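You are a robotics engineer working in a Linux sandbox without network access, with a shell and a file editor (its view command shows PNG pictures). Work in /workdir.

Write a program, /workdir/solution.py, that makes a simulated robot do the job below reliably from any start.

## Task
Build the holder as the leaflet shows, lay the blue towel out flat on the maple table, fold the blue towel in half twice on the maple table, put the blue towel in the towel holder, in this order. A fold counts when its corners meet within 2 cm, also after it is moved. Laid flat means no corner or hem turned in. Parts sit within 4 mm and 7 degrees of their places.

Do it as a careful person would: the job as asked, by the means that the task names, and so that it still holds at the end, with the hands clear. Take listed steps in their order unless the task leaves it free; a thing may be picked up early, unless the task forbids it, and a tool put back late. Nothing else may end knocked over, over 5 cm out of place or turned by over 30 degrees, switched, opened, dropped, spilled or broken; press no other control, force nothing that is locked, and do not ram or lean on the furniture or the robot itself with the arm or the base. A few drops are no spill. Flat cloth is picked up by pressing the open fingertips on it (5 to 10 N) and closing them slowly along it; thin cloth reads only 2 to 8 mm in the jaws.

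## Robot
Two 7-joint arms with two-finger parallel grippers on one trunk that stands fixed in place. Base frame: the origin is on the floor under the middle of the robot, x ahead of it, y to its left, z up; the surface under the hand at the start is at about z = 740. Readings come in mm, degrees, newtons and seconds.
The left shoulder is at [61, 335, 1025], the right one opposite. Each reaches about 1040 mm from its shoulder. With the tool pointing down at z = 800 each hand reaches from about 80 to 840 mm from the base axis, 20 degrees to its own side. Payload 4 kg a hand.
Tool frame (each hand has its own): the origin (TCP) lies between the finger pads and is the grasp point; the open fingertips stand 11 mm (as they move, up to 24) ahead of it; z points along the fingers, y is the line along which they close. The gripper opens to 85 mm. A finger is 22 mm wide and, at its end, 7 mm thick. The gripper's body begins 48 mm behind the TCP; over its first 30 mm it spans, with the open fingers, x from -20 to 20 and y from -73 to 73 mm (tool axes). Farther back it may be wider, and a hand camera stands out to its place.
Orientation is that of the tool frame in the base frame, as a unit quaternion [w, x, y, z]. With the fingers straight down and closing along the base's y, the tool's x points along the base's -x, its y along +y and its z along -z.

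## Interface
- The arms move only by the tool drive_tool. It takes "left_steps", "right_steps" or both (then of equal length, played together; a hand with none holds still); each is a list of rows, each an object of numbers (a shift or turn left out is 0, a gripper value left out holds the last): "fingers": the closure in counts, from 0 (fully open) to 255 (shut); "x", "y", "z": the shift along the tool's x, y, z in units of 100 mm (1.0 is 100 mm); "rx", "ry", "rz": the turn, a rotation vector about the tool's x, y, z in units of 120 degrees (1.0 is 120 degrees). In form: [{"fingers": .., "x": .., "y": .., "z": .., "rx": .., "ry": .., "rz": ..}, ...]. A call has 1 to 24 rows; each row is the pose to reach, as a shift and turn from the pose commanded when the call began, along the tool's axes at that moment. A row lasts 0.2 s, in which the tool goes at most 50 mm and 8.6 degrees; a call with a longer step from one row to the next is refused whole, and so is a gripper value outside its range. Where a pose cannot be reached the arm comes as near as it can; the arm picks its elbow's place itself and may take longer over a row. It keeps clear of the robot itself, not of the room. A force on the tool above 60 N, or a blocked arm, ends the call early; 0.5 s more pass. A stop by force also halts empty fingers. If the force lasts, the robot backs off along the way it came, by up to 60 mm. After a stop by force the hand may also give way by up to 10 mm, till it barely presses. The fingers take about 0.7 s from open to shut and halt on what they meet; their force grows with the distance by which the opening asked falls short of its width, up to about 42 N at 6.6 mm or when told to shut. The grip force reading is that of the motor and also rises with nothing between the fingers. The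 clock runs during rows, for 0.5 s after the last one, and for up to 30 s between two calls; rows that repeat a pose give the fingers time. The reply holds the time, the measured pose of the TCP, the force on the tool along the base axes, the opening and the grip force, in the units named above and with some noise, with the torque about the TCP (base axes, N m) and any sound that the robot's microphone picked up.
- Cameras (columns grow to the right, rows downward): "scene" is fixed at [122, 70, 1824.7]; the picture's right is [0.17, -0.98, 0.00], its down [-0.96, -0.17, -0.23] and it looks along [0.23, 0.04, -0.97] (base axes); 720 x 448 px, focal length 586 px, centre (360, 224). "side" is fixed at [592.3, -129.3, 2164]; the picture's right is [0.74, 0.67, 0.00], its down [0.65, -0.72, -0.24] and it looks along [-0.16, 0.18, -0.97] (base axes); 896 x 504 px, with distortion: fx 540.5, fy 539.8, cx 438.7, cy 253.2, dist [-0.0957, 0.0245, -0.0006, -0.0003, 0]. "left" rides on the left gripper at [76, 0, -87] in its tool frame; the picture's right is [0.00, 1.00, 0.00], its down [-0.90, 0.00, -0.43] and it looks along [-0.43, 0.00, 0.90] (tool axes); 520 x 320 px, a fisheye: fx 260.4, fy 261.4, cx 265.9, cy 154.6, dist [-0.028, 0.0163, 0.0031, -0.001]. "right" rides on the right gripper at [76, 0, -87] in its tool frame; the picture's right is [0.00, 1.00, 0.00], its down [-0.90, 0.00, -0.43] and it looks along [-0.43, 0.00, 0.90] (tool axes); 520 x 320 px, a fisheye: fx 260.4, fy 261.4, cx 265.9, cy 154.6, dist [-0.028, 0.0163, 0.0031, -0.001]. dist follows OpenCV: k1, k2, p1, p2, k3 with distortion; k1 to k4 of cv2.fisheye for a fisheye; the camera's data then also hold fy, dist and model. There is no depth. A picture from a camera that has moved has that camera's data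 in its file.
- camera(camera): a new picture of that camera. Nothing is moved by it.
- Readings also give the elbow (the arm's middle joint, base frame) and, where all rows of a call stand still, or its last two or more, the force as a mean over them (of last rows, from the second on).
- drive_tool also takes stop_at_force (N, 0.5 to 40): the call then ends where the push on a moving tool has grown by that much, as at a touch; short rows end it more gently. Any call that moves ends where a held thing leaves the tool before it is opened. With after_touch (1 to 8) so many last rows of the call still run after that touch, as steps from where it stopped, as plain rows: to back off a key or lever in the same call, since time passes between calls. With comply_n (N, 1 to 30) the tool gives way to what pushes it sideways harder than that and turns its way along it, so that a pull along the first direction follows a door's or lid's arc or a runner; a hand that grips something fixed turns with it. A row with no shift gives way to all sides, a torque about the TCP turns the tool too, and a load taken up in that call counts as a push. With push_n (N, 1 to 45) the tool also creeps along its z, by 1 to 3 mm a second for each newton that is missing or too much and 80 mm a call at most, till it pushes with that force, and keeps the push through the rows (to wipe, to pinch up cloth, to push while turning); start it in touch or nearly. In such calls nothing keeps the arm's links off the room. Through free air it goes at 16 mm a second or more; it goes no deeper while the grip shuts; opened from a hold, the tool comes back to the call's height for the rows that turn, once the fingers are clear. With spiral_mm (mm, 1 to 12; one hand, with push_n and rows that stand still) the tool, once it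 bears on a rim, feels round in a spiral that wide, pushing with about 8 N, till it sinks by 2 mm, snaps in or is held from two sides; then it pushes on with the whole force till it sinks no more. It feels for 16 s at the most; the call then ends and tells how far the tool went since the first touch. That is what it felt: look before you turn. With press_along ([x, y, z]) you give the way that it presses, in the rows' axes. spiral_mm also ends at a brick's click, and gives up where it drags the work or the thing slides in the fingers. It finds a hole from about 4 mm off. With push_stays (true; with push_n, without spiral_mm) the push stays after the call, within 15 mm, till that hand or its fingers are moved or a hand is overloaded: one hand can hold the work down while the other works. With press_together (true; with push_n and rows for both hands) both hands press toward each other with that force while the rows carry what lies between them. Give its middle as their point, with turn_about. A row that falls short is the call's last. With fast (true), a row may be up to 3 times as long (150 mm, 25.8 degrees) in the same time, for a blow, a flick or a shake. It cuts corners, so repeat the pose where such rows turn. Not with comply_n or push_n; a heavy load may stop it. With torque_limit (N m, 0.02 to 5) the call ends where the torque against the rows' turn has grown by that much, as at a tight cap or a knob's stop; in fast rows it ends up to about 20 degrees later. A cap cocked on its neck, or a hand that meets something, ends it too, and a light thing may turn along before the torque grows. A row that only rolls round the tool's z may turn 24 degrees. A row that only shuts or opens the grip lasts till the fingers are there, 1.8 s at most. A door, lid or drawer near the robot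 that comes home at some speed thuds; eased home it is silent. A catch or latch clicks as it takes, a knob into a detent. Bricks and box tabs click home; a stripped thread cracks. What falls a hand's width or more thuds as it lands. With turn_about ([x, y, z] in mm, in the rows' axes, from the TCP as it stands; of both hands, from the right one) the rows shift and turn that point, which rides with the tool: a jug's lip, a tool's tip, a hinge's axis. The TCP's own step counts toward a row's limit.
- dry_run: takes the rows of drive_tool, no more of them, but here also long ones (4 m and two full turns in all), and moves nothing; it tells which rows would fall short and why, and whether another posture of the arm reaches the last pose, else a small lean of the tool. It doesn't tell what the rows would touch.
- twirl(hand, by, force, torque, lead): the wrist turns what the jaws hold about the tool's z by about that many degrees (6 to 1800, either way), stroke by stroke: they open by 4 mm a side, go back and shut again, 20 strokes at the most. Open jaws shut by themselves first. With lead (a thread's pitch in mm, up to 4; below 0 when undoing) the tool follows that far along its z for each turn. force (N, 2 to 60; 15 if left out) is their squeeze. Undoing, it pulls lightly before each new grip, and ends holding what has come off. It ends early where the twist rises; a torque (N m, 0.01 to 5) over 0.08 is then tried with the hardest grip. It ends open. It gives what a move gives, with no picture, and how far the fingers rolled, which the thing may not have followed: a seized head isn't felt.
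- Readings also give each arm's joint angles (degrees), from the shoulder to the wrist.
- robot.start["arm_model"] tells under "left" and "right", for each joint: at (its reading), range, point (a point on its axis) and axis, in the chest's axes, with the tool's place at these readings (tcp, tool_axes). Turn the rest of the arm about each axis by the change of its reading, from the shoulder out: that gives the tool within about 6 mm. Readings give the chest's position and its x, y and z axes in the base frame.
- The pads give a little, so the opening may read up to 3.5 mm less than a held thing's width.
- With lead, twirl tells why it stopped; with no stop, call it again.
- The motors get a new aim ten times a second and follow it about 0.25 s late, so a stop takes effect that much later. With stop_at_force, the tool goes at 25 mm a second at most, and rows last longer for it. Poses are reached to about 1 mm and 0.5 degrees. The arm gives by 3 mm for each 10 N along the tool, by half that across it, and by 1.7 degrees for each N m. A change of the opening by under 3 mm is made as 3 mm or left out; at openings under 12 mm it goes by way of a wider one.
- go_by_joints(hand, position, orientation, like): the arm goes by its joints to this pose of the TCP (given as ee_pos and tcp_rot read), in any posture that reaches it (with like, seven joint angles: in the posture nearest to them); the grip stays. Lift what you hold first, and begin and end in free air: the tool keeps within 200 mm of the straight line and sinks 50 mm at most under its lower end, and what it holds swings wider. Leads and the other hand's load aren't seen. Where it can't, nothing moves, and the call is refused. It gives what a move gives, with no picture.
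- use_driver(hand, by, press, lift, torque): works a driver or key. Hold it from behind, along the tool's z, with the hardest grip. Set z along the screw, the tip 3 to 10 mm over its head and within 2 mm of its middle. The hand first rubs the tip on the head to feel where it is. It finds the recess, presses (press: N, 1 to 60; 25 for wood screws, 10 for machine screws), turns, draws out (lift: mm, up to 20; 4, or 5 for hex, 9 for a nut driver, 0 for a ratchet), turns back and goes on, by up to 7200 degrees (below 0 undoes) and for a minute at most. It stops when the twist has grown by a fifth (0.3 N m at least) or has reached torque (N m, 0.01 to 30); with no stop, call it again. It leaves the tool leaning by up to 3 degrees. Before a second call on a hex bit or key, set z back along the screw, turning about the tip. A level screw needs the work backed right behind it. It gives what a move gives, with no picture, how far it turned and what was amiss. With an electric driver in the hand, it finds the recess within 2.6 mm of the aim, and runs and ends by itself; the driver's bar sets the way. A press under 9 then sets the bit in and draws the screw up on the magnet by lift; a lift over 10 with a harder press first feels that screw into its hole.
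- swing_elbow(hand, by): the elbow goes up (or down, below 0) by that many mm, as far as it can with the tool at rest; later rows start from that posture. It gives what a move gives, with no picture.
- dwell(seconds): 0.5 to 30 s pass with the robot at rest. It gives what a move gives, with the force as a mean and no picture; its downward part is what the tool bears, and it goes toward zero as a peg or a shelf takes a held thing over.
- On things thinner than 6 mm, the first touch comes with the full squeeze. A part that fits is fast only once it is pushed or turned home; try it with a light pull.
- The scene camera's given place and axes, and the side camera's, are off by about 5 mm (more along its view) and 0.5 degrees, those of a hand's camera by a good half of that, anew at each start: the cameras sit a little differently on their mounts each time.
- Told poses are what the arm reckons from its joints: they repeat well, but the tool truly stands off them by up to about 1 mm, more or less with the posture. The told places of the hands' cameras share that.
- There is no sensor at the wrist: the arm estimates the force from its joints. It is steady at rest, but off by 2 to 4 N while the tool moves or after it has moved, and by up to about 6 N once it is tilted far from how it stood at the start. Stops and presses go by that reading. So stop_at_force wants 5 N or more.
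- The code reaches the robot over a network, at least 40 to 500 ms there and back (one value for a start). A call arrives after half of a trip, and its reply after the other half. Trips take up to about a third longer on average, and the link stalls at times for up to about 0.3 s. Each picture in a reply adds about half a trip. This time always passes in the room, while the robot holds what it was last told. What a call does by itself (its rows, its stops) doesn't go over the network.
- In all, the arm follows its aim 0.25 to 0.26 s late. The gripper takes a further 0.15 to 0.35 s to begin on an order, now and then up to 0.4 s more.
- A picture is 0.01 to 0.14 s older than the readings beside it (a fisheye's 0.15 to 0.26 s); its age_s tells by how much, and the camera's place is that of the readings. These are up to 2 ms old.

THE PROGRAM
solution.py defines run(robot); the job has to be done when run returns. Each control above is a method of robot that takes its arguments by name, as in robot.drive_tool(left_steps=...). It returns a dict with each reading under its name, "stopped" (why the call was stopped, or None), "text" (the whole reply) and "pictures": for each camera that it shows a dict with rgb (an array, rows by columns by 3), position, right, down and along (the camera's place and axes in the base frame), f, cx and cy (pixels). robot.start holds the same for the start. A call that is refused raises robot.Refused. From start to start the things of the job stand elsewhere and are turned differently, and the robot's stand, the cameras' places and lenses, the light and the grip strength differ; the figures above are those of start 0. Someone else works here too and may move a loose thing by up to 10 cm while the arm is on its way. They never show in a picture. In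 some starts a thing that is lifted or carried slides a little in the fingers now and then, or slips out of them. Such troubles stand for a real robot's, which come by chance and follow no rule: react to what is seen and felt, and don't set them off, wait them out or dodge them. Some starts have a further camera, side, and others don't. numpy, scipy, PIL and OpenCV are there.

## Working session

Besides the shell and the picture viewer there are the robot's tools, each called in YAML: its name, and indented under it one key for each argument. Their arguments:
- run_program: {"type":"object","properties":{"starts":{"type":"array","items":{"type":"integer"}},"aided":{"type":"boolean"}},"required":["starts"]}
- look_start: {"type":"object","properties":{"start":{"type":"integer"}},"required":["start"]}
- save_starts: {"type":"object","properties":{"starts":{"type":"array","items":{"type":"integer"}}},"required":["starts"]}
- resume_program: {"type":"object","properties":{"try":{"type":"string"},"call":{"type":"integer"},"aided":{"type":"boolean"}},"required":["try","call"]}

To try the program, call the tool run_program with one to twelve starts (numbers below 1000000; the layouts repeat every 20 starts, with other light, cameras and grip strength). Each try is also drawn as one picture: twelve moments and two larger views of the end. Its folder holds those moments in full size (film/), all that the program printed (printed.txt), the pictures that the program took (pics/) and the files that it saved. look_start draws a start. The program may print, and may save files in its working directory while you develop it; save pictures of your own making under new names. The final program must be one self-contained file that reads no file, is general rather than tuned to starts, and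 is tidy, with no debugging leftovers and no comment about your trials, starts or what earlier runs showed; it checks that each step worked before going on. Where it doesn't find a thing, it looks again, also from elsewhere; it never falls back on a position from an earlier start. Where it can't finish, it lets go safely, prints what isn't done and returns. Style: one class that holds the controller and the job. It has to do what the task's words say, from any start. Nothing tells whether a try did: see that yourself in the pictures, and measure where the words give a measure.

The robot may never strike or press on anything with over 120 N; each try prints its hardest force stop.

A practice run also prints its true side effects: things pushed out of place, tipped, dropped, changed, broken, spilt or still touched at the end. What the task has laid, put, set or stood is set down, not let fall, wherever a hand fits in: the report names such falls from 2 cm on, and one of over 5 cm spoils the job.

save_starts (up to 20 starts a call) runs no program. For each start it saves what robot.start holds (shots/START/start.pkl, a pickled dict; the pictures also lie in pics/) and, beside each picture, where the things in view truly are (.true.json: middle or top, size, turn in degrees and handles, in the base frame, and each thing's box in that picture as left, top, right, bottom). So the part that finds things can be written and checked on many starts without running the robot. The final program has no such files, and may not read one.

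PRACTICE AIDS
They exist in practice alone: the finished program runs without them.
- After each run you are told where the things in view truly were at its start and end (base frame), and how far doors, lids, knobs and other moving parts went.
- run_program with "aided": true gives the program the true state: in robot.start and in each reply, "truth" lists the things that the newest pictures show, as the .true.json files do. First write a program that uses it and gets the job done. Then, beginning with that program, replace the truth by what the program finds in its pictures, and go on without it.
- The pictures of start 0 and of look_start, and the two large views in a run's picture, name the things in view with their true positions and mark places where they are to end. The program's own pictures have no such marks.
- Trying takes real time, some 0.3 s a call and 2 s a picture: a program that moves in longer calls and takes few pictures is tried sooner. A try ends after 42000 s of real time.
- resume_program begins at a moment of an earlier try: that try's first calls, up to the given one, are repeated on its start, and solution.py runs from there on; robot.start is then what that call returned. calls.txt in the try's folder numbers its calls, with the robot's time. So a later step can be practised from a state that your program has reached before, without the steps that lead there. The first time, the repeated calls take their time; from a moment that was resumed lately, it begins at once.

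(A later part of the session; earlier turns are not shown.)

```bash
cd /workdir; cat src/a_head.py src/b_move.py
```

```text
"""Build the towel holder, lay the towel flat, fold it twice and put it in the holder.

Lengths are in mm, angles in degrees and forces in N, in the robot's base frame. A hand's pose is
(x, y, z, yaw, pitch, roll), where x, y, z is the place of its shut fingertips. Everything is found
with the two hand cameras, which are first calibrated on the holder's base.
"""
from itertools import chain, combinations, permutations, product
from types import SimpleNamespace

import cv2
import numpy as np
from scipy.optimize import differential_evolution
from scipy.spatial.transform import Rotation

HANDS = {'left': 1, 'right': -1}                 # each with the sign of y on its side
TABLE = 740.0                   # height of the table top
EDGE = 195.0                    # x of its near edge
TIP = 24.0                      # shut fingertips ahead of the TCP
WRIST = 309.0                   # wrist behind the TCP
UPPER_ARM, FOREARM = 421.0, 314.0
REACH = (268.0, 705.0)          # wrist distances from the shoulder that the arms manage
OPEN = 85.0                     # the jaws' widest opening
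CLEAR = 900.0                   # fingertip height for going from place to place
CARRY = 843.0                   # height of a carried slat's lower edge

BASE = (284.0, 224.0, 19.0)     # parts as length, width, height
SIDE = (260.0, 10.0, 60.0)
CROSS = (236.0, 10.0, 68.0)
GROOVE = (261.8, 11.8, 12.0)
GROOVE_OFFSET = 98.0            # grooves from the base's middle line
NOTCH_OFFSET = 110.0            # a side slat's notch from its middle
BITE = 36.0                     # how far the fingertips reach down a slat
SEARCH = (0, 1.3, -1.3, 2.6, -2.6, 3.9, -3.9, 5.2, -5.2)    # offsets at which a seat is felt for

TOWEL = (390.0, 270.0)
STRIPES = 38.6                  # the pitch of its white stripes, which run lengthwise
MARGINS = (23.5, 13.5)          # the first stripe's middle from either long hem
PINCH = 48.0                    # the opening from which cloth is pinched up
INSET = 12.0                    # how far inside a hem the middle of a fingertip goes

CELL = 2.0                      # the top view's grid covers the table within reach
GRID = np.stack(np.meshgrid(np.arange(150, 720, CELL), np.arange(-560, 800, CELL), indexing='ij'), -1)


def unit(v):
    return np.asarray(v, float) / (np.linalg.norm(v, axis=-1, keepdims=True) + 1e-12)


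def heading(angle):
    return np.array([np.cos(np.radians(angle)), np.sin(np.radians(angle))])


def bearing(v):
    return float(np.degrees(np.arctan2(v[1], v[0])))


def wrap(angle, about=0.0, period=360.0):
    return about + (angle - about + period / 2) % period - period / 2


def angle_between(axes, others):
    return np.degrees(Rotation.from_matrix(axes.T @ others).magnitude())


def pose(place, yaw, pitch=0.0, roll=0.0):
    return np.array([*place, yaw, pitch, roll], float)


def frame(yaw, pitch=0.0, roll=0.0):
    """Tool axes: pitch leans the fingers about their closing line, roll leans them along it."""
    return Rotation.from_euler('ZXY', [yaw, roll, 180 - pitch], degrees=True).as_matrix()


def drawn_back(width):
    """How far the fingertips stand behind their shut place at this opening."""
    return 57 * (np.cos(np.radians(6)) - np.sqrt(1 - (width / 114 - 0.1045) ** 2))


def part(size, middle, axes):
    """A box whose axes run along its length, width and height."""
    return SimpleNamespace(size=size, middle=np.array(middle, float), axes=axes, yaw=bearing(axes[:, 0]))


def standing(size, xy, bottom, yaw, tilt=0.0, lean=0.0):
    """A part with its lowest corner at the height bottom; tilt dips its front end, lean turns it about its length."""
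    axes = Rotation.from_euler('ZYX', [yaw, tilt, lean], degrees=True).as_matrix()
    return part(size, [*xy, bottom + abs(axes[2]) @ size / 2], axes)


def foot(thing):
    return thing.middle[2] - abs(thing.axes[2]) @ thing.size / 2


def local(thing, along, across=0.0):
    """The xy of a point given in a part's own axes."""
    return thing.middle[:2] + along * heading(thing.yaw) + across * heading(thing.yaw + 90)


def sample(view, image, points):
    """The image's values where these points show in the view; 0 outside the picture."""
    x, y, z = np.moveaxis((points - view.place) @ view.axes, -1, 0)
    radius = np.hypot(x, y) + 1e-9
    angle = np.arctan2(radius, z)
    scale = angle * np.polyval([*view.dist[::-1], 1], np.minimum(angle, 1.4) ** 2) / radius
    column, row = x * scale * view.focal[0] + view.centre[0], y * scale * view.focal[1] + view.centre[1]
    return cv2.remap(image, np.atleast_2d(column).astype(np.float32), np.atleast_2d(row).astype(np.float32),
                     cv2.INTER_LINEAR).reshape(x.shape + image.shape[2:])


def overhead(view, image, z):
    """The image as a top view of the plane at height z."""
    return sample(view, image, np.dstack([GRID, np.full(GRID.shape[:2], z)]))


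def hits(thing, eye, points):
    """Which sight lines from the eye through the points meet the part."""
    axes, half = thing.axes, np.array(thing.size) / 2
    origin, rays = (eye - thing.middle) @ axes, (points - eye) @ axes + 1e-9
    a, b = (-half - origin) / rays, (half - origin) / rays
    return np.minimum(a, b).max(-1) < np.maximum(a, b).min(-1)


def outline(thing, eye):
    """Points on the part's outline as seen from the eye, and unit normals toward the brighter side."""
    axes, half = thing.axes, np.array(thing.size) / 2
    near = (eye - thing.middle) @ axes
    edges = []
    for (i, j), a, b in product(combinations(range(3), 2), (-1, 1), (-1, 1)):
        if (a * near[i] > half[i]) != (b * near[j] > half[j]):
            out = a * np.eye(3)[i] + b * np.eye(3)[j]
            edges.append((out * half, 3 - i - j, half[3 - i - j], np.zeros(3)))
    if thing.size == BASE:
        for side, (i, j), a in product((-1, 1), ((0, 1), (1, 0)), (-1, 1)):
            middle = np.array([0, side * GROOVE_OFFSET, half[2]])
            edges.append((middle + a * GROOVE[i] / 2 * np.eye(3)[i], j, GROOVE[j] / 2, middle))
    points, normals = [], []
    for middle, k, length, inside in edges:
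        steps = np.linspace(3 - length, length - 3, max(2, int(length / 3)))
        normal = unit(np.cross(middle - near, np.eye(3)[k]))
        points.append(middle + steps[:, None] * np.eye(3)[k])
        normals.append(np.tile(normal * np.sign(normal @ (middle - inside)), (len(steps), 1)))
    return np.vstack(points) @ axes.T + thing.middle, np.vstack(normals) @ axes.T


def inside(thing, xy, margin=0.0):
    """Which of the points lie within the part's footprint, grown by the margin."""
    offset = xy - thing.middle[:2]
    return ((abs(offset @ heading(thing.yaw)) < thing.size[0] / 2 + margin)
            & (abs(offset @ heading(thing.yaw + 90)) < thing.size[1] / 2 + margin))


def oblongs(evidence, size, rim, least, step=3):
    """The xy and yaw of oblongs, best first, in a top view that is 1 on them and -1 around them."""
    reach = int((np.hypot(*size[:2]) / 2 + rim) / CELL) + 1
    offsets = np.moveaxis(np.mgrid[-reach:reach + 1, -reach:reach + 1], 0, -1) * CELL
    yaws, scores = np.arange(-90, 90, step), []
    for yaw in yaws:
        shape = standing(size, (0, 0), 0, yaw)
        inner = inside(shape, offsets)
        outer = inside(shape, offsets, rim) & ~inner
        kernel = (inner / inner.sum() - outer / outer.sum()).astype(np.float32) / 2
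        scores.append(cv2.filter2D(evidence, -1, kernel, borderType=cv2.BORDER_CONSTANT))
    score, yaw = np.max(scores, 0), yaws[np.argmax(scores, 0)]
    while score.max() > least:
        at = np.unravel_index(score.argmax(), score.shape)
        yield GRID[at], float(yaw[at])
        score[inside(standing(size, GRID[at], 0, yaw[at]), GRID, rim)] = 0


def likeness(states, size, views):
    """How well slats match the unexplained walnut and edges in the views; a state holds standing's numbers."""
    half, unit_axes = np.array(size) / 2, np.eye(3)
    edges = [(a * unit_axes[i], b * unit_axes[j], step * unit_axes[3 - i - j], weight)
             for (i, j), steps, weight in (((1, 2), np.linspace(-0.75, 0.75, 8), 1), ((0, 2), [0], 3),
                                           ((0, 1), [-0.35, 0.35], 2))
             for a, b, step in product((-1, 1), (-1, 1), steps)]
    first, second, steps, weights = map(np.array, zip(*edges))
    rim, out = (first + second + steps) * half, 2.5 * (first + second)
    rounded = (second[:, 2] > 0) & ((first[:, 0] < 0) | (first[:, 0] > 0) & (size == CROSS))
    rim[rounded] -= 1.1 * out[rounded]
    core = np.array(list(product(np.linspace(-0.9, 0.9, 6), [0], (-0.7, 0, 0.7)))) * half
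    axes = Rotation.from_euler('ZYX', states[:, 3:], degrees=True).as_matrix()
    middles = states[:, :3] + np.outer(abs(axes[:, 2]) @ half, [0, 0, 1])
    points = middles[:, None] + np.vstack([rim, rim - out, rim + out, core]) @ axes.transpose(0, 2, 1)
    score = 0
    for view in views:
        eye = np.einsum('nij,ni->nj', axes, view.place - middles)
        a, b = (eye @ normals.T > abs(normals) @ half for normals in (first, second))
        on, within, beyond, body = np.split(sample(view, view.unexplained, points), len(rim) * np.arange(1, 4), 1)
        score += (np.average(on[..., 1], 1, (a | b) * weights) + 0.4 * body[..., 0].mean(1)
                  + 0.3 * np.average((within - beyond)[..., 0], 1, (a ^ b) * weights))
    return score / len(views)


def evolve(seeds, size, views):
    """The score and the slat that evolve from these states."""
    seeds = seeds + np.random.default_rng(0).normal(0, 1.2, (50, 6))
    low, high = seeds.min(0) - [25, 25, 25, 10, 15, 25], seeds.max(0) + [25, 25, 25, 10, 15, 25]
    low[2] = TABLE
    result = differential_evolution(
        lambda states: -likeness(states.T, size, views), list(zip(low, high)), strategy='randtobest1bin', maxiter=200,
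        tol=0.002, init=seeds, mutation=(0.4, 0.9), recombination=0.9, polish=False, vectorized=True,
        updating='deferred', seed=0)
    return -result.fun, standing(size, result.x[:2], *result.x[2:])


def best_slat(sizes, views):
    """The score and the slat that match the views best."""
    rng, count, found = np.random.default_rng(0), 4000, []
    walnut = np.mean([overhead(view, view.unexplained[..., 0], TABLE + 35) for view in views], 0)
    cells = GRID[(walnut > 0.25) & (GRID[..., 0] > 220) & (GRID[..., 0] < 560)]
    if len(cells) < 50:
        return 0.0, None
    for leans in (np.zeros(count), np.where(rng.random(count) < 0.5, 90, rng.uniform(20, 160, count))):
        yaws = np.where(rng.random(count) < 0.5, rng.normal(0, 12, count), rng.uniform(-90, 90, count))
        seeds = np.column_stack([rng.choice(cells, count), TABLE + rng.choice([0, 12, 19, 28, 67], count),
                                 yaws, np.zeros(count), leans])
        seeds = seeds[np.argsort(-likeness(seeds, sizes[0], views))[:50]]
        found += [evolve(seeds, size, views) for size in set(sizes)]
    slat = notched(max(found, key=lambda pair: pair[0])[1], views)
    angles = Rotation.from_matrix(slat.axes).as_euler('ZYX', degrees=True)
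    return evolve(np.array([*slat.middle[:2], foot(slat), *angles]), slat.size, views)


def notched(slat, views):
    """The slat with its axes turned so that its notches are where the views show them."""
    places, edge = ([NOTCH_OFFSET], 1) if slat.size == SIDE else ([-GROOVE_OFFSET, GROOVE_OFFSET], -1)
    spots = [((0, 0, edge), (0, 0, edge * slat.size[2] / 2))]
    spots += [((0, side, 0), (0, 5 * side, edge * (slat.size[2] / 2 - depth))) for side in (-1, 1) for depth in (6, 16)]
    scores = {}
    for flip in ((1, 1, 1), (-1, -1, 1), (1, -1, -1), (-1, 1, -1)):
        axes, scores[flip] = slat.axes * flip, 0.0
        for view, along, (normal, spot) in product(views, places, spots):
            lines = np.add.outer([along, 0.7 * along], np.arange(-8, 9, 1.0))[..., None] * [1, 0, 0] + spot
            points = slat.middle + lines @ axes.T
            notch, plain = sample(view, view.ridge, points).mean(1)
            facing = unit(view.place - points[0, 8]) @ axes @ normal
            scores[flip] += max(facing, 0) ** 2 * (notch - plain - 0.06) * sample(view, view.free, points).min()
    return part(slat.size, slat.middle, slat.axes * max(scores, key=scores.get))


def disc(cells):
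    return cv2.getStructuringElement(cv2.MORPH_ELLIPSE, (cells, cells))


def read(image, xy):
    """A top view's values at these places."""
    cells = np.clip(np.rint((xy - GRID[0, 0]) / CELL).astype(int), 0, np.array(image.shape) - 1)
    return image[cells[..., 0], cells[..., 1]]


def own_corners(towel):
    """The places on the towel's outline that look most like its own corners, with the ways of the long and short hem."""
    patch = np.array(list(product((5, 13, 21, 29), np.arange(3, 40, 3.0))))
    rim = np.array([(-6, b) for b in range(-6, 37, 6)] + [(a, -6) for a in range(0, 25, 6)], float)
    found = []
    for yaw, turn in product(range(0, 360, 6), (90, -90)):
        ways = np.array([heading(yaw), heading(yaw + turn)])
        places = towel.outline[:, None] + patch @ ways
        blue, white = read(towel.blue, places), read(towel.white, places)
        bare = 1 - read(towel.cloth, towel.outline[:, None] + rim @ ways).mean(1)
        for margin in MARGINS:
            off = abs(wrap(patch[:, 1] - margin, 0, STRIPES))
            scores = blue[:, (off > 10) & (patch[:, 1] > 4)].mean(1) * white[:, off < 5].mean(1) * bare ** 2
            found += [(scores[i], i, ways) for i in np.argsort(-scores)[:40]]
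    corners = []
    for score, i, ways in sorted(found, key=lambda entry: -entry[0]):
        if len(corners) < 6 and all(np.linalg.norm(towel.outline[i] - corner.xy) > 30 for corner in corners):
            corners.append(SimpleNamespace(xy=towel.outline[i], hems=ways, score=score))
    return corners


def hems(towel):
    """For each hem that starts at a likely corner: its length, how far it shows, and its two ends.

    An end has its xy, its score, and the ways along the hem and into the cloth.
    """
    corners = own_corners(towel)
    for length, order in zip(TOWEL, (1, -1)):
        ends = [SimpleNamespace(xy=corner.xy, score=corner.score, along=corner.hems[::order][0], into=corner.hems[::order][1])
                for corner in corners]
        for end in ends:
            runs = (towel.outline - end.xy) @ end.along - 0.6 * abs((towel.outline - end.xy) @ end.into)
            xy = towel.outline[runs.argmax()]
            back = unit(end.xy - xy)
            tip = SimpleNamespace(xy=xy, score=0.4, along=back, into=heading(wrap(bearing(back) + 90, bearing(end.into), 180)))
            yield length, runs.max(), end, next(
                (other for other in ends if other.score > 0.6 and np.linalg.norm(other.xy - xy) < 25
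                 and other.along @ tip.along > 0.8 and other.into @ tip.into > 0.7), tip)


def four_sides(points):
    """The corners, in turn, of the four straight sides along an outline, and how far it strays from them."""
    corners = cv2.boxPoints(cv2.minAreaRect(points.astype(np.float32))).astype(float)
    for _ in range(2):
        lines = []
        for a, b in zip(corners, np.roll(corners, -1, 0)):
            across = unit([a[1] - b[1], b[0] - a[0]])
            along, off = (points - a) @ (b - a) / np.sum((b - a) ** 2), (points - a) @ across
            side = (abs(along - 0.5) < 0.44) & (abs(off) < 25)
            slope, start = np.polyfit(along[side], off[side], 1) if side.sum() > 10 else (0, 0)
            lines.append(np.cross([*(a + start * across), 1], [*(b + (start + slope) * across), 1]))
        meetings = np.cross(np.roll(lines, 1, 0), lines)
        corners = meetings[:, :2] / meetings[:, 2:]
    strays = [abs(cv2.pointPolygonTest(shape.astype(np.float32), tuple(map(float, point)), True))
              for shape, others in ((corners, points), (points, corners)) for point in others]
    return corners, max(strays)


class TowelJob:
    """The controller and the job."""

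    def __init__(self, robot):
        self.robot, self.reading = robot, robot.start
        self.shoulder = {hand: np.array(robot.start['chest position']) + [61, side * 335, 0] for hand, side in HANDS.items()}
        self.mount = {hand: np.zeros(6) for hand in HANDS}      # each camera's error in shift and turn
        self.tint = {}                                          # the table's colour in each camera
        self.at, self.sent = {}, {}                             # last aim as a pose, and as TCP place and axes
        self.held = {}                                          # the opening under which a hand has lost its load
        self.base = None
        self.seated = []                                        # the places that hold their slat
        self.lane = None                                        # the free table's range in y, beside the holder
        for hand in HANDS:
            self.sync(hand)

    # ------------------------------------------------------------------ moving

    def axes(self, hand):
        return Rotation.from_quat(np.roll(self.reading[hand + '_tcp_rot'], -1)).as_matrix()

    def tip(self, hand):
        return self.reading[hand + '_ee_pos'] + TIP * self.axes(hand)[:, 2]

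    def width(self, hand):
        return self.reading[hand + '_grip_width']

    def sync(self, hand):
        """Take the measured pose as the aim. The wrist's joint tells which full turn the yaw is in."""
        axes, tip = self.axes(hand), self.tip(hand)
        yaw, roll, pitch = Rotation.from_matrix(axes * [-1, 1, -1]).as_euler('ZXY', degrees=True)
        forearm = tip - (TIP + WRIST) * axes[:, 2] - self.reading[hand + '_elbow']
        twist = self.reading[hand + '_joint angles'][6] * HANDS[hand]
        self.at[hand] = pose(tip, wrap(yaw, bearing(forearm) - 180 - twist), -pitch, roll)
        self.sent[hand] = tip - TIP * axes[:, 2], axes

    def easy_yaw(self, hand, xy):
        """The yaw at which the wrist is in the middle of its range."""
        return bearing(xy[:2] - self.shoulder[hand][:2]) - 180

    def posture(self, hand, aim):
        """The wrist's bearing and distance from the shoulder, and the lean of an upright arm's upper part."""
        wrist = aim[:3] - (TIP + WRIST) * frame(*aim[3:])[:, 2] - self.shoulder[hand]
        far = np.linalg.norm(wrist)
        lift = np.arccos(np.clip((UPPER_ARM ** 2 + far ** 2 - FOREARM ** 2) / (2 * UPPER_ARM * far), -1, 1))
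        return bearing(wrist), far, np.degrees(np.arccos(wrist[2] / far) - lift)

    def reaches(self, hand, aim, margin=3.0):
        """Whether the arm takes this pose with its elbow ahead of the shoulder and the wrist within its turn."""
        toward, far, lean = self.posture(hand, aim)
        return REACH[0] + margin < far < REACH[1] - margin and lean > 9 and 8 < toward - aim[3] < 352

    def vantage(self, hand, xy, height, yaw=None, slant=0.0, above=0.0):
        """A pose in which the camera, at this height, sees the place this far above the picture's middle."""
        yaw, target = self.easy_yaw(hand, xy) if yaw is None else yaw, np.array([*xy, TABLE + 30])
        for pitch in sorted(range(-55, 16, 4), key=lambda pitch: abs(pitch + 25 - above - slant)):
            sight = frame(yaw, pitch + 25 - above)[:, 2]
            camera = target + sight * (height - target[2]) / sight[2]
            aim = pose(camera - frame(yaw, pitch) @ [76, 0, -87 - TIP], yaw, pitch)
            if self.reaches(hand, aim):
                break
        return aim

    def holding(self, hand, thing, grip):
        """The pose of a hand whose pose in the part's own axes is grip."""
        turned = thing.axes @ frame(*grip[3:]) * [-1, 1, -1]
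        yaw, roll, pitch = Rotation.from_matrix(turned).as_euler('ZXY', degrees=True)
        aim = pose(thing.middle + thing.axes @ grip[:3], yaw, -pitch, roll)
        aim[3] = wrap(yaw, self.posture(hand, aim)[0] - 180)
        return aim

    def tool(self, hand, aim):
        """The TCP's place and axes for a pose, leaning as far as the arm's reach demands."""
        axes, arm = frame(*aim[3:]), aim[:3] - self.shoulder[hand]
        far, long = np.linalg.norm(arm), TIP + WRIST
        least, most = np.arccos(np.clip((far ** 2 + long ** 2 - np.square(REACH)) / (2 * long * far), -1, 1))
        angle = np.arccos(np.clip(axes[:, 2] @ arm / far, -1, 1))
        lean = unit(np.cross(arm, axes[:, 2])) * (np.clip(angle, least, most) - angle)
        axes = Rotation.from_rotvec(lean).as_matrix() @ axes
        return aim[:3] - TIP * axes[:, 2], axes

    def play(self, paths, widths=None, **options):
        """Drive the hands through their poses, one to a row. True if they arrived.

        A load that leaves its hand raises InterruptedError with the place where that happened.
        """
        count = len(next(iter(paths.values())))
        for first in range(0, count, 24):
            span = range(first, min(count, first + 24))
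            rows = {hand + '_steps': [] for hand in paths}
            for hand, i in product(paths, span):
                (place, axes), (origin, start) = self.tool(hand, paths[hand][i]), self.sent[hand]
                turn = Rotation.from_matrix(start.T @ axes).as_rotvec(degrees=True)
                values = np.concatenate([(place - origin) @ start / 100, turn / 120]).tolist()
                row = dict(zip(('x', 'y', 'z', 'rx', 'ry', 'rz'), values))
                if widths and hand in widths:
                    row['fingers'] = float(np.clip(255 * (1 - np.broadcast_to(widths[hand], count)[i] / OPEN), 0, 255))
                rows[hand + '_steps'].append(row)
            self.reading = self.robot.drive_tool(**rows, **options)
            arrived = [self.arrived(hand, paths[hand][span[-1]], options.get('push_n')) for hand in paths]
            for hand, least in self.held.items():
                if self.width(hand) < least:
                    self.held = {}
                    raise InterruptedError(self.tip(hand)[:2])
            if not all(arrived):
                return False
        return True

    def arrived(self, hand, aim, push):
        """Note where a call has left the hand's aim, and tell whether it is the one asked for."""
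        place, axes = self.tool(hand, aim)
        measured = np.array(self.reading[hand + '_ee_pos'])
        off, askew = np.linalg.norm(measured - place), angle_between(axes, self.axes(hand))
        if push and askew < 3:
            measured += 0.3 * push * axes[:, 2]         # the arm gives by this much
            self.at[hand], self.sent[hand] = pose(measured + TIP * axes[:, 2], *aim[3:]), (measured, axes)
        elif self.reading['stopped'] or off > 8 or askew > 3:
            self.sync(hand)
            return False
        else:
            self.at[hand] = aim.copy()
            self.sent[hand] = place if off < 1.5 else measured, axes if askew < 0.7 else self.axes(hand)
        return not self.reading['stopped']

    def trace(self, curve, step=45.0, turn=8.0, hold=0, ease=False, widths=None, **options):
        """Follow a curve, which gives the hands' poses from 0 to 1, in rows of this step and turn."""
        knots = np.linspace(0, 1, 41)
        cost = np.full(40, 1e-6)
        for hand in curve(0):
            tools = [self.tool(hand, curve(u)[hand]) for u in knots]
            cost = np.maximum(cost, [max(np.linalg.norm(b[0] - a[0]) / step, angle_between(a[1], b[1]) / turn)
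                                     for a, b in zip(tools, tools[1:])])
        total = np.concatenate([[0], np.cumsum(cost)])
        gains = np.ones(int(np.ceil(total[-1])) + 2 * ease)
        if ease and len(gains) > 4:
            gains[[0, 1, -2, -1]] = 1 / 3, 2 / 3, 2 / 3, 1 / 3
        rows = [curve(u) for u in np.interp(np.cumsum(gains) / gains.sum() * total[-1], total, knots)]
        rows += rows[-1:] * hold
        return self.play({hand: [row[hand] for row in rows] for hand in rows[0]}, widths, **options)

    def go(self, aims, **options):
        start = {hand: self.at[hand].copy() for hand in aims}
        return self.trace(lambda u: {hand: start[hand] + u * (aims[hand] - start[hand]) for hand in aims}, **options)

    def carry(self, aims, **options):
        """Take both hands to their poses, turning the line between them rather than shortening it on the way."""
        start = {hand: self.at[hand].copy() for hand in HANDS}
        first, last = ((poses['left'] - poses['right'])[:2] for poses in (start, aims))

        def curve(u):
            gap = (1 - u) * np.linalg.norm(first) + u * np.linalg.norm(last)
            bulge = gap * heading(bearing(first) + u * wrap(bearing(last) - bearing(first))) - (1 - u) * first - u * last
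            return {hand: (1 - u) * start[hand] + u * aims[hand] + pose([*(side * bulge / 2), 0], 0)
                    for hand, side in HANDS.items()}
        return self.trace(curve, **options)

    def shift(self, hands, by, **options):
        return self.go({hand: self.at[hand] + pose(by, 0) for hand in hands}, **options)

    def press(self, hands, force, rows=3, **options):
        """Press along the fingers from where the hands are."""
        return self.play({hand: [self.at[hand]] * rows for hand in hands}, push_n=force, **options)

    def grip(self, hands, width):
        self.held = {hand: least for hand, least in self.held.items() if hand not in hands}
        self.play({hand: [self.at[hand]] * 3 for hand in hands}, {hand: width for hand in hands})

    def untangle(self, hand):
        """Bring an arm whose elbow has gone round the shoulder back to an upright posture."""
        joints = self.reading[hand + '_joint angles']
        if joints[1] > 0 and abs(joints[2]) < 120:
            return
        aim = pose([430, np.clip(self.at[hand][1], *self.shoulder[hand][1] + [-150, 150]), 980], self.at[hand][3])
        toward, _, lean = self.posture(hand, aim)
        twist = np.clip(toward - 180 - aim[3], -150, 150)
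        aim[3] = toward - 180 - twist
        place, axes = self.tool(hand, aim)
        side = HANDS[hand]
        self.reading = self.robot.go_by_joints(
            hand=hand, position=place.tolist(), orientation=np.roll(Rotation.from_matrix(axes).as_quat(), 1).tolist(),
            like=[float(-side * toward), float(lean), 0, 95, 0, 70, float(side * twist)])
        self.sync(hand)

    def travel(self, aims, **options):
        """Go to poses by way of a height that clears everything on the table."""
        def lifted(aim):
            return aim + pose([0, 0, max(0, CLEAR - aim[2])], 0)
        for _ in range(3):
            low = {hand: lifted(self.at[hand]) for hand in aims if self.at[hand][2] < CLEAR - 5}
            if low:
                self.go(low)
            for hand in aims:
                self.untangle(hand)
            down = {hand: aim for hand, aim in aims.items() if aim[2] < CLEAR}
            if self.go({hand: lifted(aim) for hand, aim in aims.items()}, **options) and (not down or self.go(down)):
                return
        raise RuntimeError('a hand could not get to its place')

    def use(self, hand):
        """Take the other hand out of this one's way."""
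        other, side = ('right', -1) if hand == 'left' else ('left', 1)
        rest = pose([340, side * 560, 960], -180)
        if np.linalg.norm(self.at[other][:3] - rest[:3]) > 10:
            self.travel({other: rest})
```

```bash
cd /workdir; cat src/e_towel.py e32.py
```

```text
    # ------------------------------------------------------------------ handling the towel

    def towel_view(self, hand, y):
        xy = (470, y + 110) if hand == 'left' else (385, y - 110)
        return self.vantage(hand, xy, 1170, -180, 0, 14)

    def see_towel(self):
        """Look for the towel with both hands, beside the holder first, and note how much table is free for it."""
        holder = max(local(self.base, a * BASE[0] / 2, BASE[1] / 2)[1] for a in (-1, 1))
        for y in holder + np.array([230, 30, 400]):
            for hand in sorted(HANDS, key=lambda hand: HANDS[hand] * (self.at[hand][1] - y)):
                self.travel({hand: self.towel_view(hand, y)}, widths={hand: OPEN}, hold=1)
            towel = self.towel_in([self.look(hand) for hand in HANDS])
            if towel:
                board = cv2.erode(towel.other.astype(np.uint8), np.ones((5, 5))) > 0
                board &= (abs(GRID[..., 0] - 400) < 160) & (GRID[..., 1] > holder + 300)
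                self.lane = holder, min(GRID[board][:, 1].min(initial=holder + 500) - 4, self.lane[1] if self.lane else np.inf)
                return towel
        raise RuntimeError('the towel was not found')

    def footing(self, hand, xy, yaw, splay=0.0, z=TABLE):
        """The pose in which both fingertips touch down here, the wrist leaning to its own side or as its reach demands."""
        splay *= -HANDS[hand] * np.sin(np.radians(yaw))
        aims = [pose([*xy, z + 11 * abs(np.sin(np.radians(pitch)))], yaw, pitch)
                for pitch in sorted(range(-40, 41, 2), key=lambda pitch: abs(pitch - splay))]
        return next((aim for aim in aims if REACH[0] + 3 < self.posture(hand, aim)[1] < REACH[1] - 3), aims[0])

    def stroke(self, outward, start, end, push):
        """Shut or open the fingers along the cloth while they press on it; only the outward one moves, if there is one."""
        self.press(outward, push)
        widths = np.linspace(start, end, 9)[1:]
        paths = {hand: [self.at[hand] + pose((drawn_back(width) - drawn_back(start)) * self.axes(hand)[:, 2]
                                             + np.append(way, 0) * (width - start) / 2, 0)
                        for width in widths] for hand, way in outward.items()}
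        self.play(paths, dict.fromkeys(outward, widths), push_n=push)

    def pinch(self, aims, outward):
        """Pinch up a ridge of cloth with each of these hands."""
        self.travel({hand: aim + pose([0, 0, 45], 0) for hand, aim in aims.items()}, widths=dict.fromkeys(aims, PINCH))
        self.go(aims, step=8, stop_at_force=9)
        self.stroke({hand: outward[hand] for hand in aims}, PINCH, 0, 7)
        self.held.update(dict.fromkeys(aims, 1.0))
        self.shift(aims, [0, 0, 50], step=12)
        self.say('pinched')

    def lay(self, ends, toward, drop, brush, start=1.0, low=22):
        """Bring the hanging towel down along a curve on which its lower hem trails over the table."""
        def curve(u, above=0):
            high = start * (1 - u)
            return {hand: end + pose([*(-(drop + brush) * high ** 1.6 * toward), drop * high + low * u + above], 0)
                    for hand, end in ends.items()}
        if start == 1:
            self.go(curve(0, 25), step=22, ease=True, hold=3)
        self.go(curve(0), step=16)
        self.trace(curve, step=20, ease=True)

    def wipe(self, ends):
        """Let the hanging towel down in front of the table and draw it over the edge, which opens its lower hem."""
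        for x, z, pitch in ((-10, 260, 28), (-20, 120, 30), (55, 120, 20), (135, 120, 0)):
            self.go({hand: pose([EDGE + x, end[1], TABLE + z], end[3], pitch) for hand, end in ends.items()},
                    step=20 if x < 0 else 14, ease=x < 0)

    def unpinch(self, ends, outward):
        """Set the pinched ridge down inward, so that the flap beyond it lies outward, and smooth it out."""
        self.held = {}
        self.go({hand: end + pose([*(-15 * outward[hand]), 3], 0) for hand, end in ends.items()}, step=6)
        self.stroke({hand: 1.5 * way for hand, way in outward.items()}, 0, PINCH + 6, 4)
        self.shift(ends, [0, 0, 70], step=20)

    def corner_grip(self, hand, end, line, place):
        """The pose for pinching a hem's end, and the yaw that turns the hem onto the line at its new place."""
        xy = end.xy + INSET * end.into + (PINCH / 2 + 9 if end.score > 0.6 else 15) * end.along
        turn = wrap(bearing(-HANDS[hand] * line) - bearing(end.along))
        easy = (self.easy_yaw(hand, place) + self.easy_yaw(hand, xy) + turn) / 2
        yaw = wrap(bearing(line) + 90, easy, 180)
        return self.footing(hand, xy, yaw - turn), yaw

    def spread(self, towel, rng):
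        """Lift the towel by the ends of its clearest hem, stretch that and lay the towel down."""
        def merit(hem):
            length, shown, end, other = hem
            can_wipe = length == TOWEL[0] and other.score > 0.6 and end.into[0] < -0.5
            return end.score + other.score + min(shown / length, 1) + 0.4 * can_wipe + rng.normal(0, 0.03)
        length, _, *pair = max(hems(towel), key=merit)
        ends = dict(zip(HANDS, sorted(pair, key=lambda end: end.xy @ [0.7, -1])))
        self.say(f'{length} ' + ' '.join(f'{c.xy} {c.score:.2f} a{bearing(c.along):.0f} i{bearing(c.into):.0f}' for c in ends.values()), [])
        line = np.array([0, 1] if length == TOWEL[0] else [-1, 0])
        toward = np.rint(heading(bearing(line) + wrap(bearing(ends['right'].into) - bearing(ends['right'].along)) + 180))
        drop, gap = sum(TOWEL) - length - INSET, length - 92
        middle = np.array([400, np.mean(self.lane)])
        place = middle + toward * 0.45 * drop
        grips = {hand: self.corner_grip(hand, end, line, place + HANDS[hand] * line * gap / 2) for hand, end in ends.items()}
        outward = {hand: -end.along for hand, end in ends.items()}
        if np.linalg.norm((grips['left'][0] - grips['right'][0])[:2]) < 200:
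            first, second = sorted(HANDS, key=lambda hand: -ends[hand].score)
            self.use(first)
            self.pinch({first: grips[first][0]}, {first: (0, 0)})
            outward[second] = 0, 0
        self.pinch({hand: grips[hand][0] for hand in HANDS if hand not in self.held}, outward)

        def held(xy, gap, up=0):
            return {hand: self.footing(hand, xy + side * line * gap / 2, grips[hand][1], 16) + pose([0, 0, up], 0)
                    for hand, side in HANDS.items()}
        self.carry(held(middle, min(gap, np.linalg.norm((self.at['left'] - self.at['right'])[:2])), drop + 25), step=25, ease=True)
        if not self.go(held(middle, gap, drop + 25), step=5, stop_at_force=6):
            gap = (self.at['left'] - self.at['right'])[:2] @ line - 4
        self.say(f'gap {gap:.0f}')
        aims = held(place, gap)
        if toward[0] > 0:
            self.wipe(aims)
        self.lay(aims, toward, drop, 50, 0.47 if toward[0] > 0 else 1)
        self.unpinch(aims, {hand: side * line for hand, side in HANDS.items()})

    def fold(self, towel, toward, end, offset=0.0, brush=70):
        """Pinch the line that halves the longer sides, lift the towel by it and lay it down doubled."""
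        corners = np.roll(towel.corners, -int(towel.sides[1] > towel.sides[0]), 0)
        right, left = sorted(((corners[0] + corners[1]) / 2, (corners[2] + corners[3]) / 2), key=sum)
        line, gap = unit(left - right), np.linalg.norm(left - right) - 2 * INSET - 3
        splay, aims, ends = np.clip((260 - gap) / 6, 0, 22), {}, {}
        for hand, side in zip(HANDS, (1, -1)):
            xy = (left + right) / 2 + side * gap / 2 * line + offset * toward
            yaw = wrap(bearing(-side * line), self.easy_yaw(hand, xy))
            aims[hand] = self.footing(hand, xy, yaw, splay)
            ends[hand] = self.footing(hand, end + side * gap / 2 * toward[::-1], wrap(yaw, yaw, 90) + wrap(-yaw, 0, 90), splay)
        drop = (max(towel.sides) - PINCH) / 2
        self.pinch(aims, dict.fromkeys(HANDS, (0, 0)))
        self.shift(HANDS, [0, 0, drop - 25], step=20)
        self.cn('hung')
        self.lay(ends, toward, drop, brush, low=8)
        self.cn('laid')
        self.grip(HANDS, 30)
        self.shift(HANDS, [0, 0, 70], step=20)

    def stow(self, towel, outward):
        """Pinch all layers at one end of the folded towel and lay it into the holder from the open end."""
        hand, toward, drop = 'right', heading(self.base.yaw), TOWEL[0] / 2 - PINCH - 10
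        edge = max((towel.corners + np.roll(towel.corners, -1, 0)) / 2, key=lambda middle: middle @ outward)
        outward = unit(edge - towel.middle)
        xy, place = edge - (PINCH / 2 + 10) * outward, local(self.base, 20)
        turn = wrap(self.base.yaw - bearing(outward))
        yaw = wrap(self.base.yaw + 90, (self.easy_yaw(hand, place) + self.easy_yaw(hand, xy) + turn) / 2, 180)
        end = self.footing(hand, place, yaw, z=TABLE + BASE[2] + 3)
        self.use(hand)
        self.pinch({hand: self.footing(hand, xy, yaw - turn)}, {hand: (0, 0)})
        self.shift([hand], [0, 0, drop + 55], step=20)
        self.cn('hung')
        self.go({hand: end + pose([*(-100 * toward), drop + 85], 0)}, step=22, ease=True)
        self.cn('over')
        self.lay({hand: end}, toward, drop, 45)
        self.cn('laid')
        self.unpinch({hand: end}, {hand: toward})

    def measures(self, towel, length, width):
        """Whether the towel lies as an oblong of this size."""
        sides = np.roll(towel.sides, -int(towel.sides[1] > towel.sides[0]))
        return towel.stray < 11 and np.all(abs(sides - [length, width, length, width]) < 14)
def run(robot):
    J = Dev(Spy(robot)); rng = np.random.default_rng(0); k = J.layout(); J.say(f'layout {k}', [])
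    try:
        try: J.build_holder()
        finally: open('mount.txt', 'w').write(repr({h: m.tolist() for h, m in J.mount.items()}))
        J.say('BUILT', [])
        for i in range(5):
            t = J.see_towel()
            if J.measures(t, *TOWEL): break
            if i == 4: raise RuntimeError('not flat')
            try: J.spread(t, rng)
            except InterruptedError:
                J.say('SLIPPED'); J.grip(HANDS, OPEN)
        J.say('FLAT', [])
        J.fold(t, np.array([0, 1.]), np.array([t.middle[0], J.lane[0] + 290])); t = J.see_towel()
        J.fold(t, np.array([1., 0]), np.array([460, t.middle[1]])); t = J.see_towel()
        J.say('FOLDED', [])
        J.stow(t, np.array([0, 1. if k % 2 else -1.]))
        J.travel({'right': J.vantage('right', J.base.middle[:2], 1100, -180)}, widths={'right': OPEN}, hold=1); J.towel_in([J.look('right')], 765)
    except (RuntimeError, InterruptedError) as e: J.say(f'FAILED {e!r}'); print('FAILED', e)
```

```bash
cd /workdir; cat src/c_see.py src/y_dev.py
```

```text
    # ------------------------------------------------------------------ seeing

    def look(self, hand):
        return self.develop(hand, self.robot.camera(camera=hand)['pictures'][hand], self.width(hand))

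    def develop(self, hand, picture, width=OPEN):
        """Turn a hand camera's picture into a view with maps of the materials in it."""
        rgb = picture['rgb'].astype(np.float32)
        view = SimpleNamespace(
            hand=hand, told=np.array(picture['position'], float),
            told_axes=np.array([picture['right'], picture['down'], picture['along']], float).T,
            focal=np.array([picture['f'], picture['fy']]), centre=np.array([picture['cx'], picture['cy']]),
            dist=np.array(picture['dist'], float), grey=cv2.GaussianBlur(rgb.mean(2), (0, 0), 0.7))
        self.aim(view)
        x, y = np.meshgrid(*((np.arange(n) - c) / f for n, c, f in zip(rgb.shape[1::-1], view.centre, view.focal)))
        angle = radius = np.hypot(x, y) + 1e-9
        for _ in range(3):
            angle = radius / np.polyval([*view.dist[::-1], 1], angle ** 2)
        view.rays = np.dstack([x * np.sin(angle) / radius, y * np.sin(angle) / radius, np.cos(angle)])
        if width > OPEN - 5:
            fingers = (y > 0.56) | ((y > 0.12) & (abs(x) > 0.30) & (abs(x) < 0.28 + 1.7 * y))
        else:
            fingers = (abs(x) < 0.1) | ((y > 0.07) & (abs(x) < 0.23)) | (y > 0.27)
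        view.free = (~fingers & (radius < 0.97)).astype(np.float32)
        view.free[[0, 1, -2, -1]] = 0
        red, green, blue = np.moveaxis(np.log(cv2.GaussianBlur(rgb, (0, 0), 0.8) + 4), -1, 0)
        warm, cool = red - green, blue - green
        if hand not in self.tint:
            seen = (overhead(view, view.free, TABLE) > 0.99) & (GRID[..., 0] > 220) & (GRID[..., 0] < 560)
            light, a, b = (overhead(view, image, TABLE)[seen] for image in (green, warm, cool))
            self.tint[hand] = [np.median(tone[light > np.median(light)]) for tone in (a, b)]
        warm, cool = warm - self.tint[hand][0], cool - self.tint[hand][1]
        redness = warm + 0.45 * cool        # shadows leave this as it is
        level = np.percentile(view.grey[view.free > 0], 75)
        lit = np.clip((view.grey / level - 0.12) / 0.15, 0, 1)
        view.walnut = np.clip((redness - 0.075) / 0.04, -1, 1) * lit * view.free
        slope = np.hypot(np.hypot(*np.gradient(np.log(view.grey + 0.1 * level))),
                         np.hypot(*np.gradient(np.clip(redness, -0.02, 0.17))) * 5 * lit)
        view.ridge = (slope / np.hypot(cv2.dilate(slope, np.ones((5, 5))), 0.05)) ** 2 * view.free
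        view.blueness = cool - warm         # 0 on the table, 0.4 on white and over 1 on the towel's blue
        return view

    def aim(self, view):
        """Place the view's camera by what is known of its mount."""
        shift, turn = self.mount[view.hand][:3], self.mount[view.hand][3:]
        view.place = view.told + view.told_axes @ shift
        view.axes = view.told_axes @ Rotation.from_rotvec(turn, degrees=True).as_matrix()

    def edges(self, view, thing, others, span):
        """The part's visible outline points, their normals, and how many pixels off the edge is found."""
        points, normals = outline(thing, view.place)
        step = normals * np.linalg.norm(points - view.place, axis=1, keepdims=True) / view.focal[0]
        offsets = np.arange(-span - 1, span + 1.1, 0.5)
        probes = points[:, None] + offsets[:, None] * step[:, None]
        keep = sample(view, view.free, probes).min(1) > 0.99
        for other in others:
            keep &= ~hits(other, view.place, points + 3 * step) & ~hits(other, view.place, points)
        profile = sample(view, view.grey, probes)
        rise = (profile[:, 2:] - profile[:, :-2]) / (profile.mean(1, keepdims=True) + 15)
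        peak = np.argmax((rise * np.exp(-(offsets[1:-1] / span) ** 2 / 2))[:, 1:-1], 1) + 1
        before, top, after = (rise[np.arange(len(rise)), peak + k] for k in (-1, 0, 1))
        found = offsets[peak + 1] + 0.25 * np.clip((after - before) / np.maximum(2 * top - before - after, 1e-6), -2, 2)
        return points[keep], normals[keep], found[keep], np.clip(top[keep] / 0.12, 0, 1) ** 2

    def fit(self, thing, views, others=(), calibrate=False, spans=(9, 6, 4, 3, 2.5, 2.5)):
        """Move the part, and if asked the camera's mount, onto the edges seen. Gives the share that fits."""
        hand, share = views[0].hand, 0.0
        spread = np.array([30, 30, 10, 1, 3, 3, 3, 0.3, 0.3, 0.3])      # part, edge blur, camera shift and turn
        spread[3:] *= 1 if calibrate else 1e-3
        for span in spans:
            rows, found, weights = [], [], []
            for view in views:
                points, normals, offsets, strength = self.edges(view, thing, others, span)
                rays = points - view.place
                gain = normals * view.focal[0] / np.linalg.norm(rays, axis=1, keepdims=True)
                rows.append(np.column_stack([
                    gain[:, :2], np.radians(np.cross(points - thing.middle, gain)[:, 2]), np.ones(len(gain)),
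                    -gain @ view.axes, -np.radians(np.cross(rays, gain)) @ view.axes]))
                found.append(offsets)
                weights.append(strength)
            rows, found, weights = np.vstack(rows), np.concatenate(found), np.concatenate(weights)
            if len(found) < 20:
                return 0.0
            prior = np.concatenate([np.zeros(4), -self.mount[hand] * calibrate])
            error = found
            for width in (span, span / 2, span / 4, span / 4):
                weighted = rows.T * weights / (1 + (error / width) ** 2)
                change = np.linalg.solve(weighted @ rows + np.diag(spread ** -2.0),
                                         weighted @ found + prior * spread ** -2.0)
                error = found - rows @ change
            vars(thing).update(vars(standing(BASE, thing.middle[:2] + change[:2], TABLE, thing.yaw + change[2])))
            if calibrate:
                self.mount[hand] = self.mount[hand] + change[4:]
                for view in views:
                    self.aim(view)
            share = float(np.mean((abs(error) < 1.2) & (weights > 0.1)))
        return share

    def see_slats(self, views):
        """The loose slats that show in the views."""
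        grooves = [standing(GROOVE, local(self.base, 0, side * GROOVE_OFFSET), TABLE + BASE[2] - GROOVE[2], self.base.yaw)
                   for side in (-1, 1)]
        table = standing((600, 1270, 0), (420, self.base.middle[1] + 345), TABLE, 0)
        known = [self.slat_place(name) for name in self.seated]
        sizes, found = [SIDE, SIDE, CROSS][len(known):], []
        while sizes:
            for view in views:
                rays = view.rays @ view.axes.T
                ground = view.place[:2] + rays[..., :2] * (TABLE - view.place[2]) / np.minimum(rays[..., 2:], -0.01)
                on_base, *others = (hits(thing, view.place, view.place + rays)
                                    for thing in (self.base, *grooves, *known, *found))
                new = view.free * inside(table, ground) * ~np.any(others, 0)
                plain = sum(cv2.erode(new * region, np.ones((5, 5))) for region in (on_base, ~on_base))
                maps = np.dstack([np.where(on_base, 0.5, view.walnut) * new, (view.ridge - 0.3) * plain])
                view.unexplained = cv2.GaussianBlur(maps.astype(np.float32), (0, 0), 0.6)
            score, slat = best_slat(sizes, views)
            self.say(slat and f'  see{len(views)} {score:.2f} {slat.size[0]} {slat.middle} {slat.yaw:.0f} up{slat.axes[:, 2] * 10}' or 'none', [])
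            if score < 0.3:
                break
            slat.score = score
            found.append(slat)
            sizes.remove(slat.size)
        return found

    def towel_in(self, views, z=TABLE + 2):
        """The towel's outline and top views of what all views agree on at this height; None if it does not show."""
        tones = [np.where(overhead(view, view.free, z) > 0.99, overhead(view, view.blueness, z), np.nan) for view in views]
        low, high = (np.nan_to_num(extreme.reduce(tones)) for extreme in (np.fmin, np.fmax))
        pale = np.clip((low - 0.2) / 0.1, 0, 1)
        near = cv2.dilate((high > 0.8).astype(np.uint8), disc(23))
        _, labels = cv2.connectedComponents(near * (pale > 0.5))
        areas = np.bincount(labels[high > 0.8], minlength=2)[1:]
        if areas.max() * CELL ** 2 < 5000:
            return None
        cloth = (labels == areas.argmax() + 1) & (low > 0.35 * cv2.dilate(low, disc(5)))
        cloth = cv2.morphologyEx(cloth.astype(np.uint8), cv2.MORPH_CLOSE, disc(9))
        shape = max(cv2.findContours(cloth, cv2.RETR_EXTERNAL, cv2.CHAIN_APPROX_NONE)[0], key=len)
        outline = GRID[shape[:, 0, 1], shape[:, 0, 0]]
        corners, stray = four_sides(outline)
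        return SimpleNamespace(
            blue=np.clip((low - 0.55) / 0.3, 0, 1), white=pale * np.clip((1 - high) / 0.3, 0, 1), cloth=cloth,
            other=(pale > 0.5) & (near == 0), outline=outline, corners=corners, stray=stray, middle=corners.mean(0),
            sides=np.linalg.norm(corners - np.roll(corners, -1, 0), axis=1))


import pickle, time, sys
np.set_printoptions(precision=1, suppress=True, linewidth=200)
class Spy:
    def __init__(s, robot):
        s.r = robot; s.start = robot.start; s.n = 0; s.calls = 0; s.truth = robot.start.get('truth'); s.T = time.time(); s.last = None
        if 'left_ee_pos' not in s.start or 'chest position' not in s.start: s.start = s.dwell(seconds=0.5)
    def camera(s, camera):
        r = s.r.camera(camera=camera); s.n += 1; s.calls += 1; c = dict(r['pictures'][camera])
        if 'truth' in r: c['truth'] = s.truth = r['truth']
        c['reading'] = s.last and {k: v for k, v in s.last.items() if k not in ('pictures', 'text', 'arm_model', 'truth')}
        pickle.dump(c, open(f'p{s.n:03d}_{camera}_{sys._getframe(2).f_code.co_name.replace("_", "")}.pkl', 'wb')); return r
    def __getattr__(s, name):
        def f(**k):
            r = getattr(s.r, name)(**k); s.calls += 1
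            if 'left_ee_pos' in r: s.last = r
            with open('log.txt', 'a') as o: o.write(f"#{s.calls} {sys._getframe(1).f_code.co_name} { {a: b for a, b in k.items() if 'steps' not in a} } {r['text']}\n")
            return r
        return f
class Dev(TowelJob):
    def say(s, tag, hs=HANDS):
        r = s.reading
        with open('say.txt', 'a') as o: print(tag, f"#{s.robot.calls} t{r['clock']:.0f}({time.time()-s.robot.T:.0f})", (r['stopped'] or '')[:7], *[f"{h[0]}: {s.tip(h)} F{r[h+'_contact_force']} w{r[h+'_grip_width']}" for h in hs], file=o)
    inject = 0; rng = None
    def play(s, paths, widths=None, **k):
        h = next(iter(paths)); who = sys._getframe(3).f_code.co_name + sys._getframe(4).f_code.co_name
        if s.inject and h in s.held and s.held[h] > 2 and not k and not widths and len(paths[h]) > 4:
            s.rng = s.rng or np.random.default_rng(int(s.robot.start['left_ee_pos'][0] * 1000 + s.robot.start['pictures']['left']['f'] * 100))
            if s.rng.random() < 0.3:
                s.inject -= 1; i = int(s.rng.integers(2, len(paths[h]))); w = s.held.pop(h) + 6
                TowelJob.play(s, {h: paths[h][:i + 1]}, {h: [0] * (i - 1) + [w + 12] * 2}); s.say('INJECT', [h]); s.held = {}
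                raise InterruptedError(s.tip(h)[:2])
        return TowelJob.play(s, paths, widths, **k)
    def true(s, name, cam=None):
        if cam: s.robot.camera(cam)
        return [t for t in s.robot.truth if t['name'] == name]
    def layout(s):
        B = s.true('slat board')[0]['centre']
        L = [(360,461),(397,461),(392,469),(395,462),(367,467),(367,461),(390,461),(380,465),(380,415),(371,460),(369,470),(405,469),(380,468),(364,569),(359,466),(409,411),(384,466),(372,567),(396,462),(385,520)]
        return int(np.argmin(np.linalg.norm(np.array(L) - B[:2], axis=1)))
    def towel_in(s, views, *a):
        t = TowelJob.towel_in(s, views, *a); T = s.true('blue towel') if s.robot.truth else []
        m = f'SEE p{s.robot.n} ' + (f'stray {t.stray:.0f} sides {t.sides.round()} mid {t.middle.round()}' if t else 'none')
        if T:
            C = np.array(T[0]['own_corners']); d = lambda i, j: round(float(np.linalg.norm(C[i] - C[j])))
            m += f" | open {T[0]['lies_open']} top {T[0]['top_z']:.0f} L {d(0,3)} {d(1,2)} S {d(0,1)} {d(2,3)} D {d(0,2)} {d(1,3)} {(C - [0,0,740]).astype(int).tolist()}".replace(', ', ',')
        s.say(m, []); return t
    def cn(s, tag='', cam='scene'):
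        r = s.robot.r.camera(camera=cam); T = [t for t in r['truth'] if t['name'] == 'blue towel']
        if not T: s.say(tag + ' unseen', []); return None
        C = np.array(T[0]['own_corners']); d = lambda i, j: round(float(np.linalg.norm(C[i] - C[j])))
        s.say(f"{tag} open {T[0]['lies_open']} top {T[0]['top_z']:.0f} L {d(0,3)} {d(1,2)} S {d(0,1)} {d(2,3)} D {d(0,2)} {d(1,3)} {(C - [0,0,740]).astype(int).tolist()}".replace(', ', ','), []); return C
    def load(s, mounts):
        s.mount = {h: np.array(m) for h, m in mounts.items()}; s.robot.truth = s.robot.r.camera(camera='scene')['truth']
        B = [t for t in s.true('towel holder') if 'centre' in t][0]; s.base = standing(BASE, B['centre'][:2], TABLE, B['yaw'] + 90)
```

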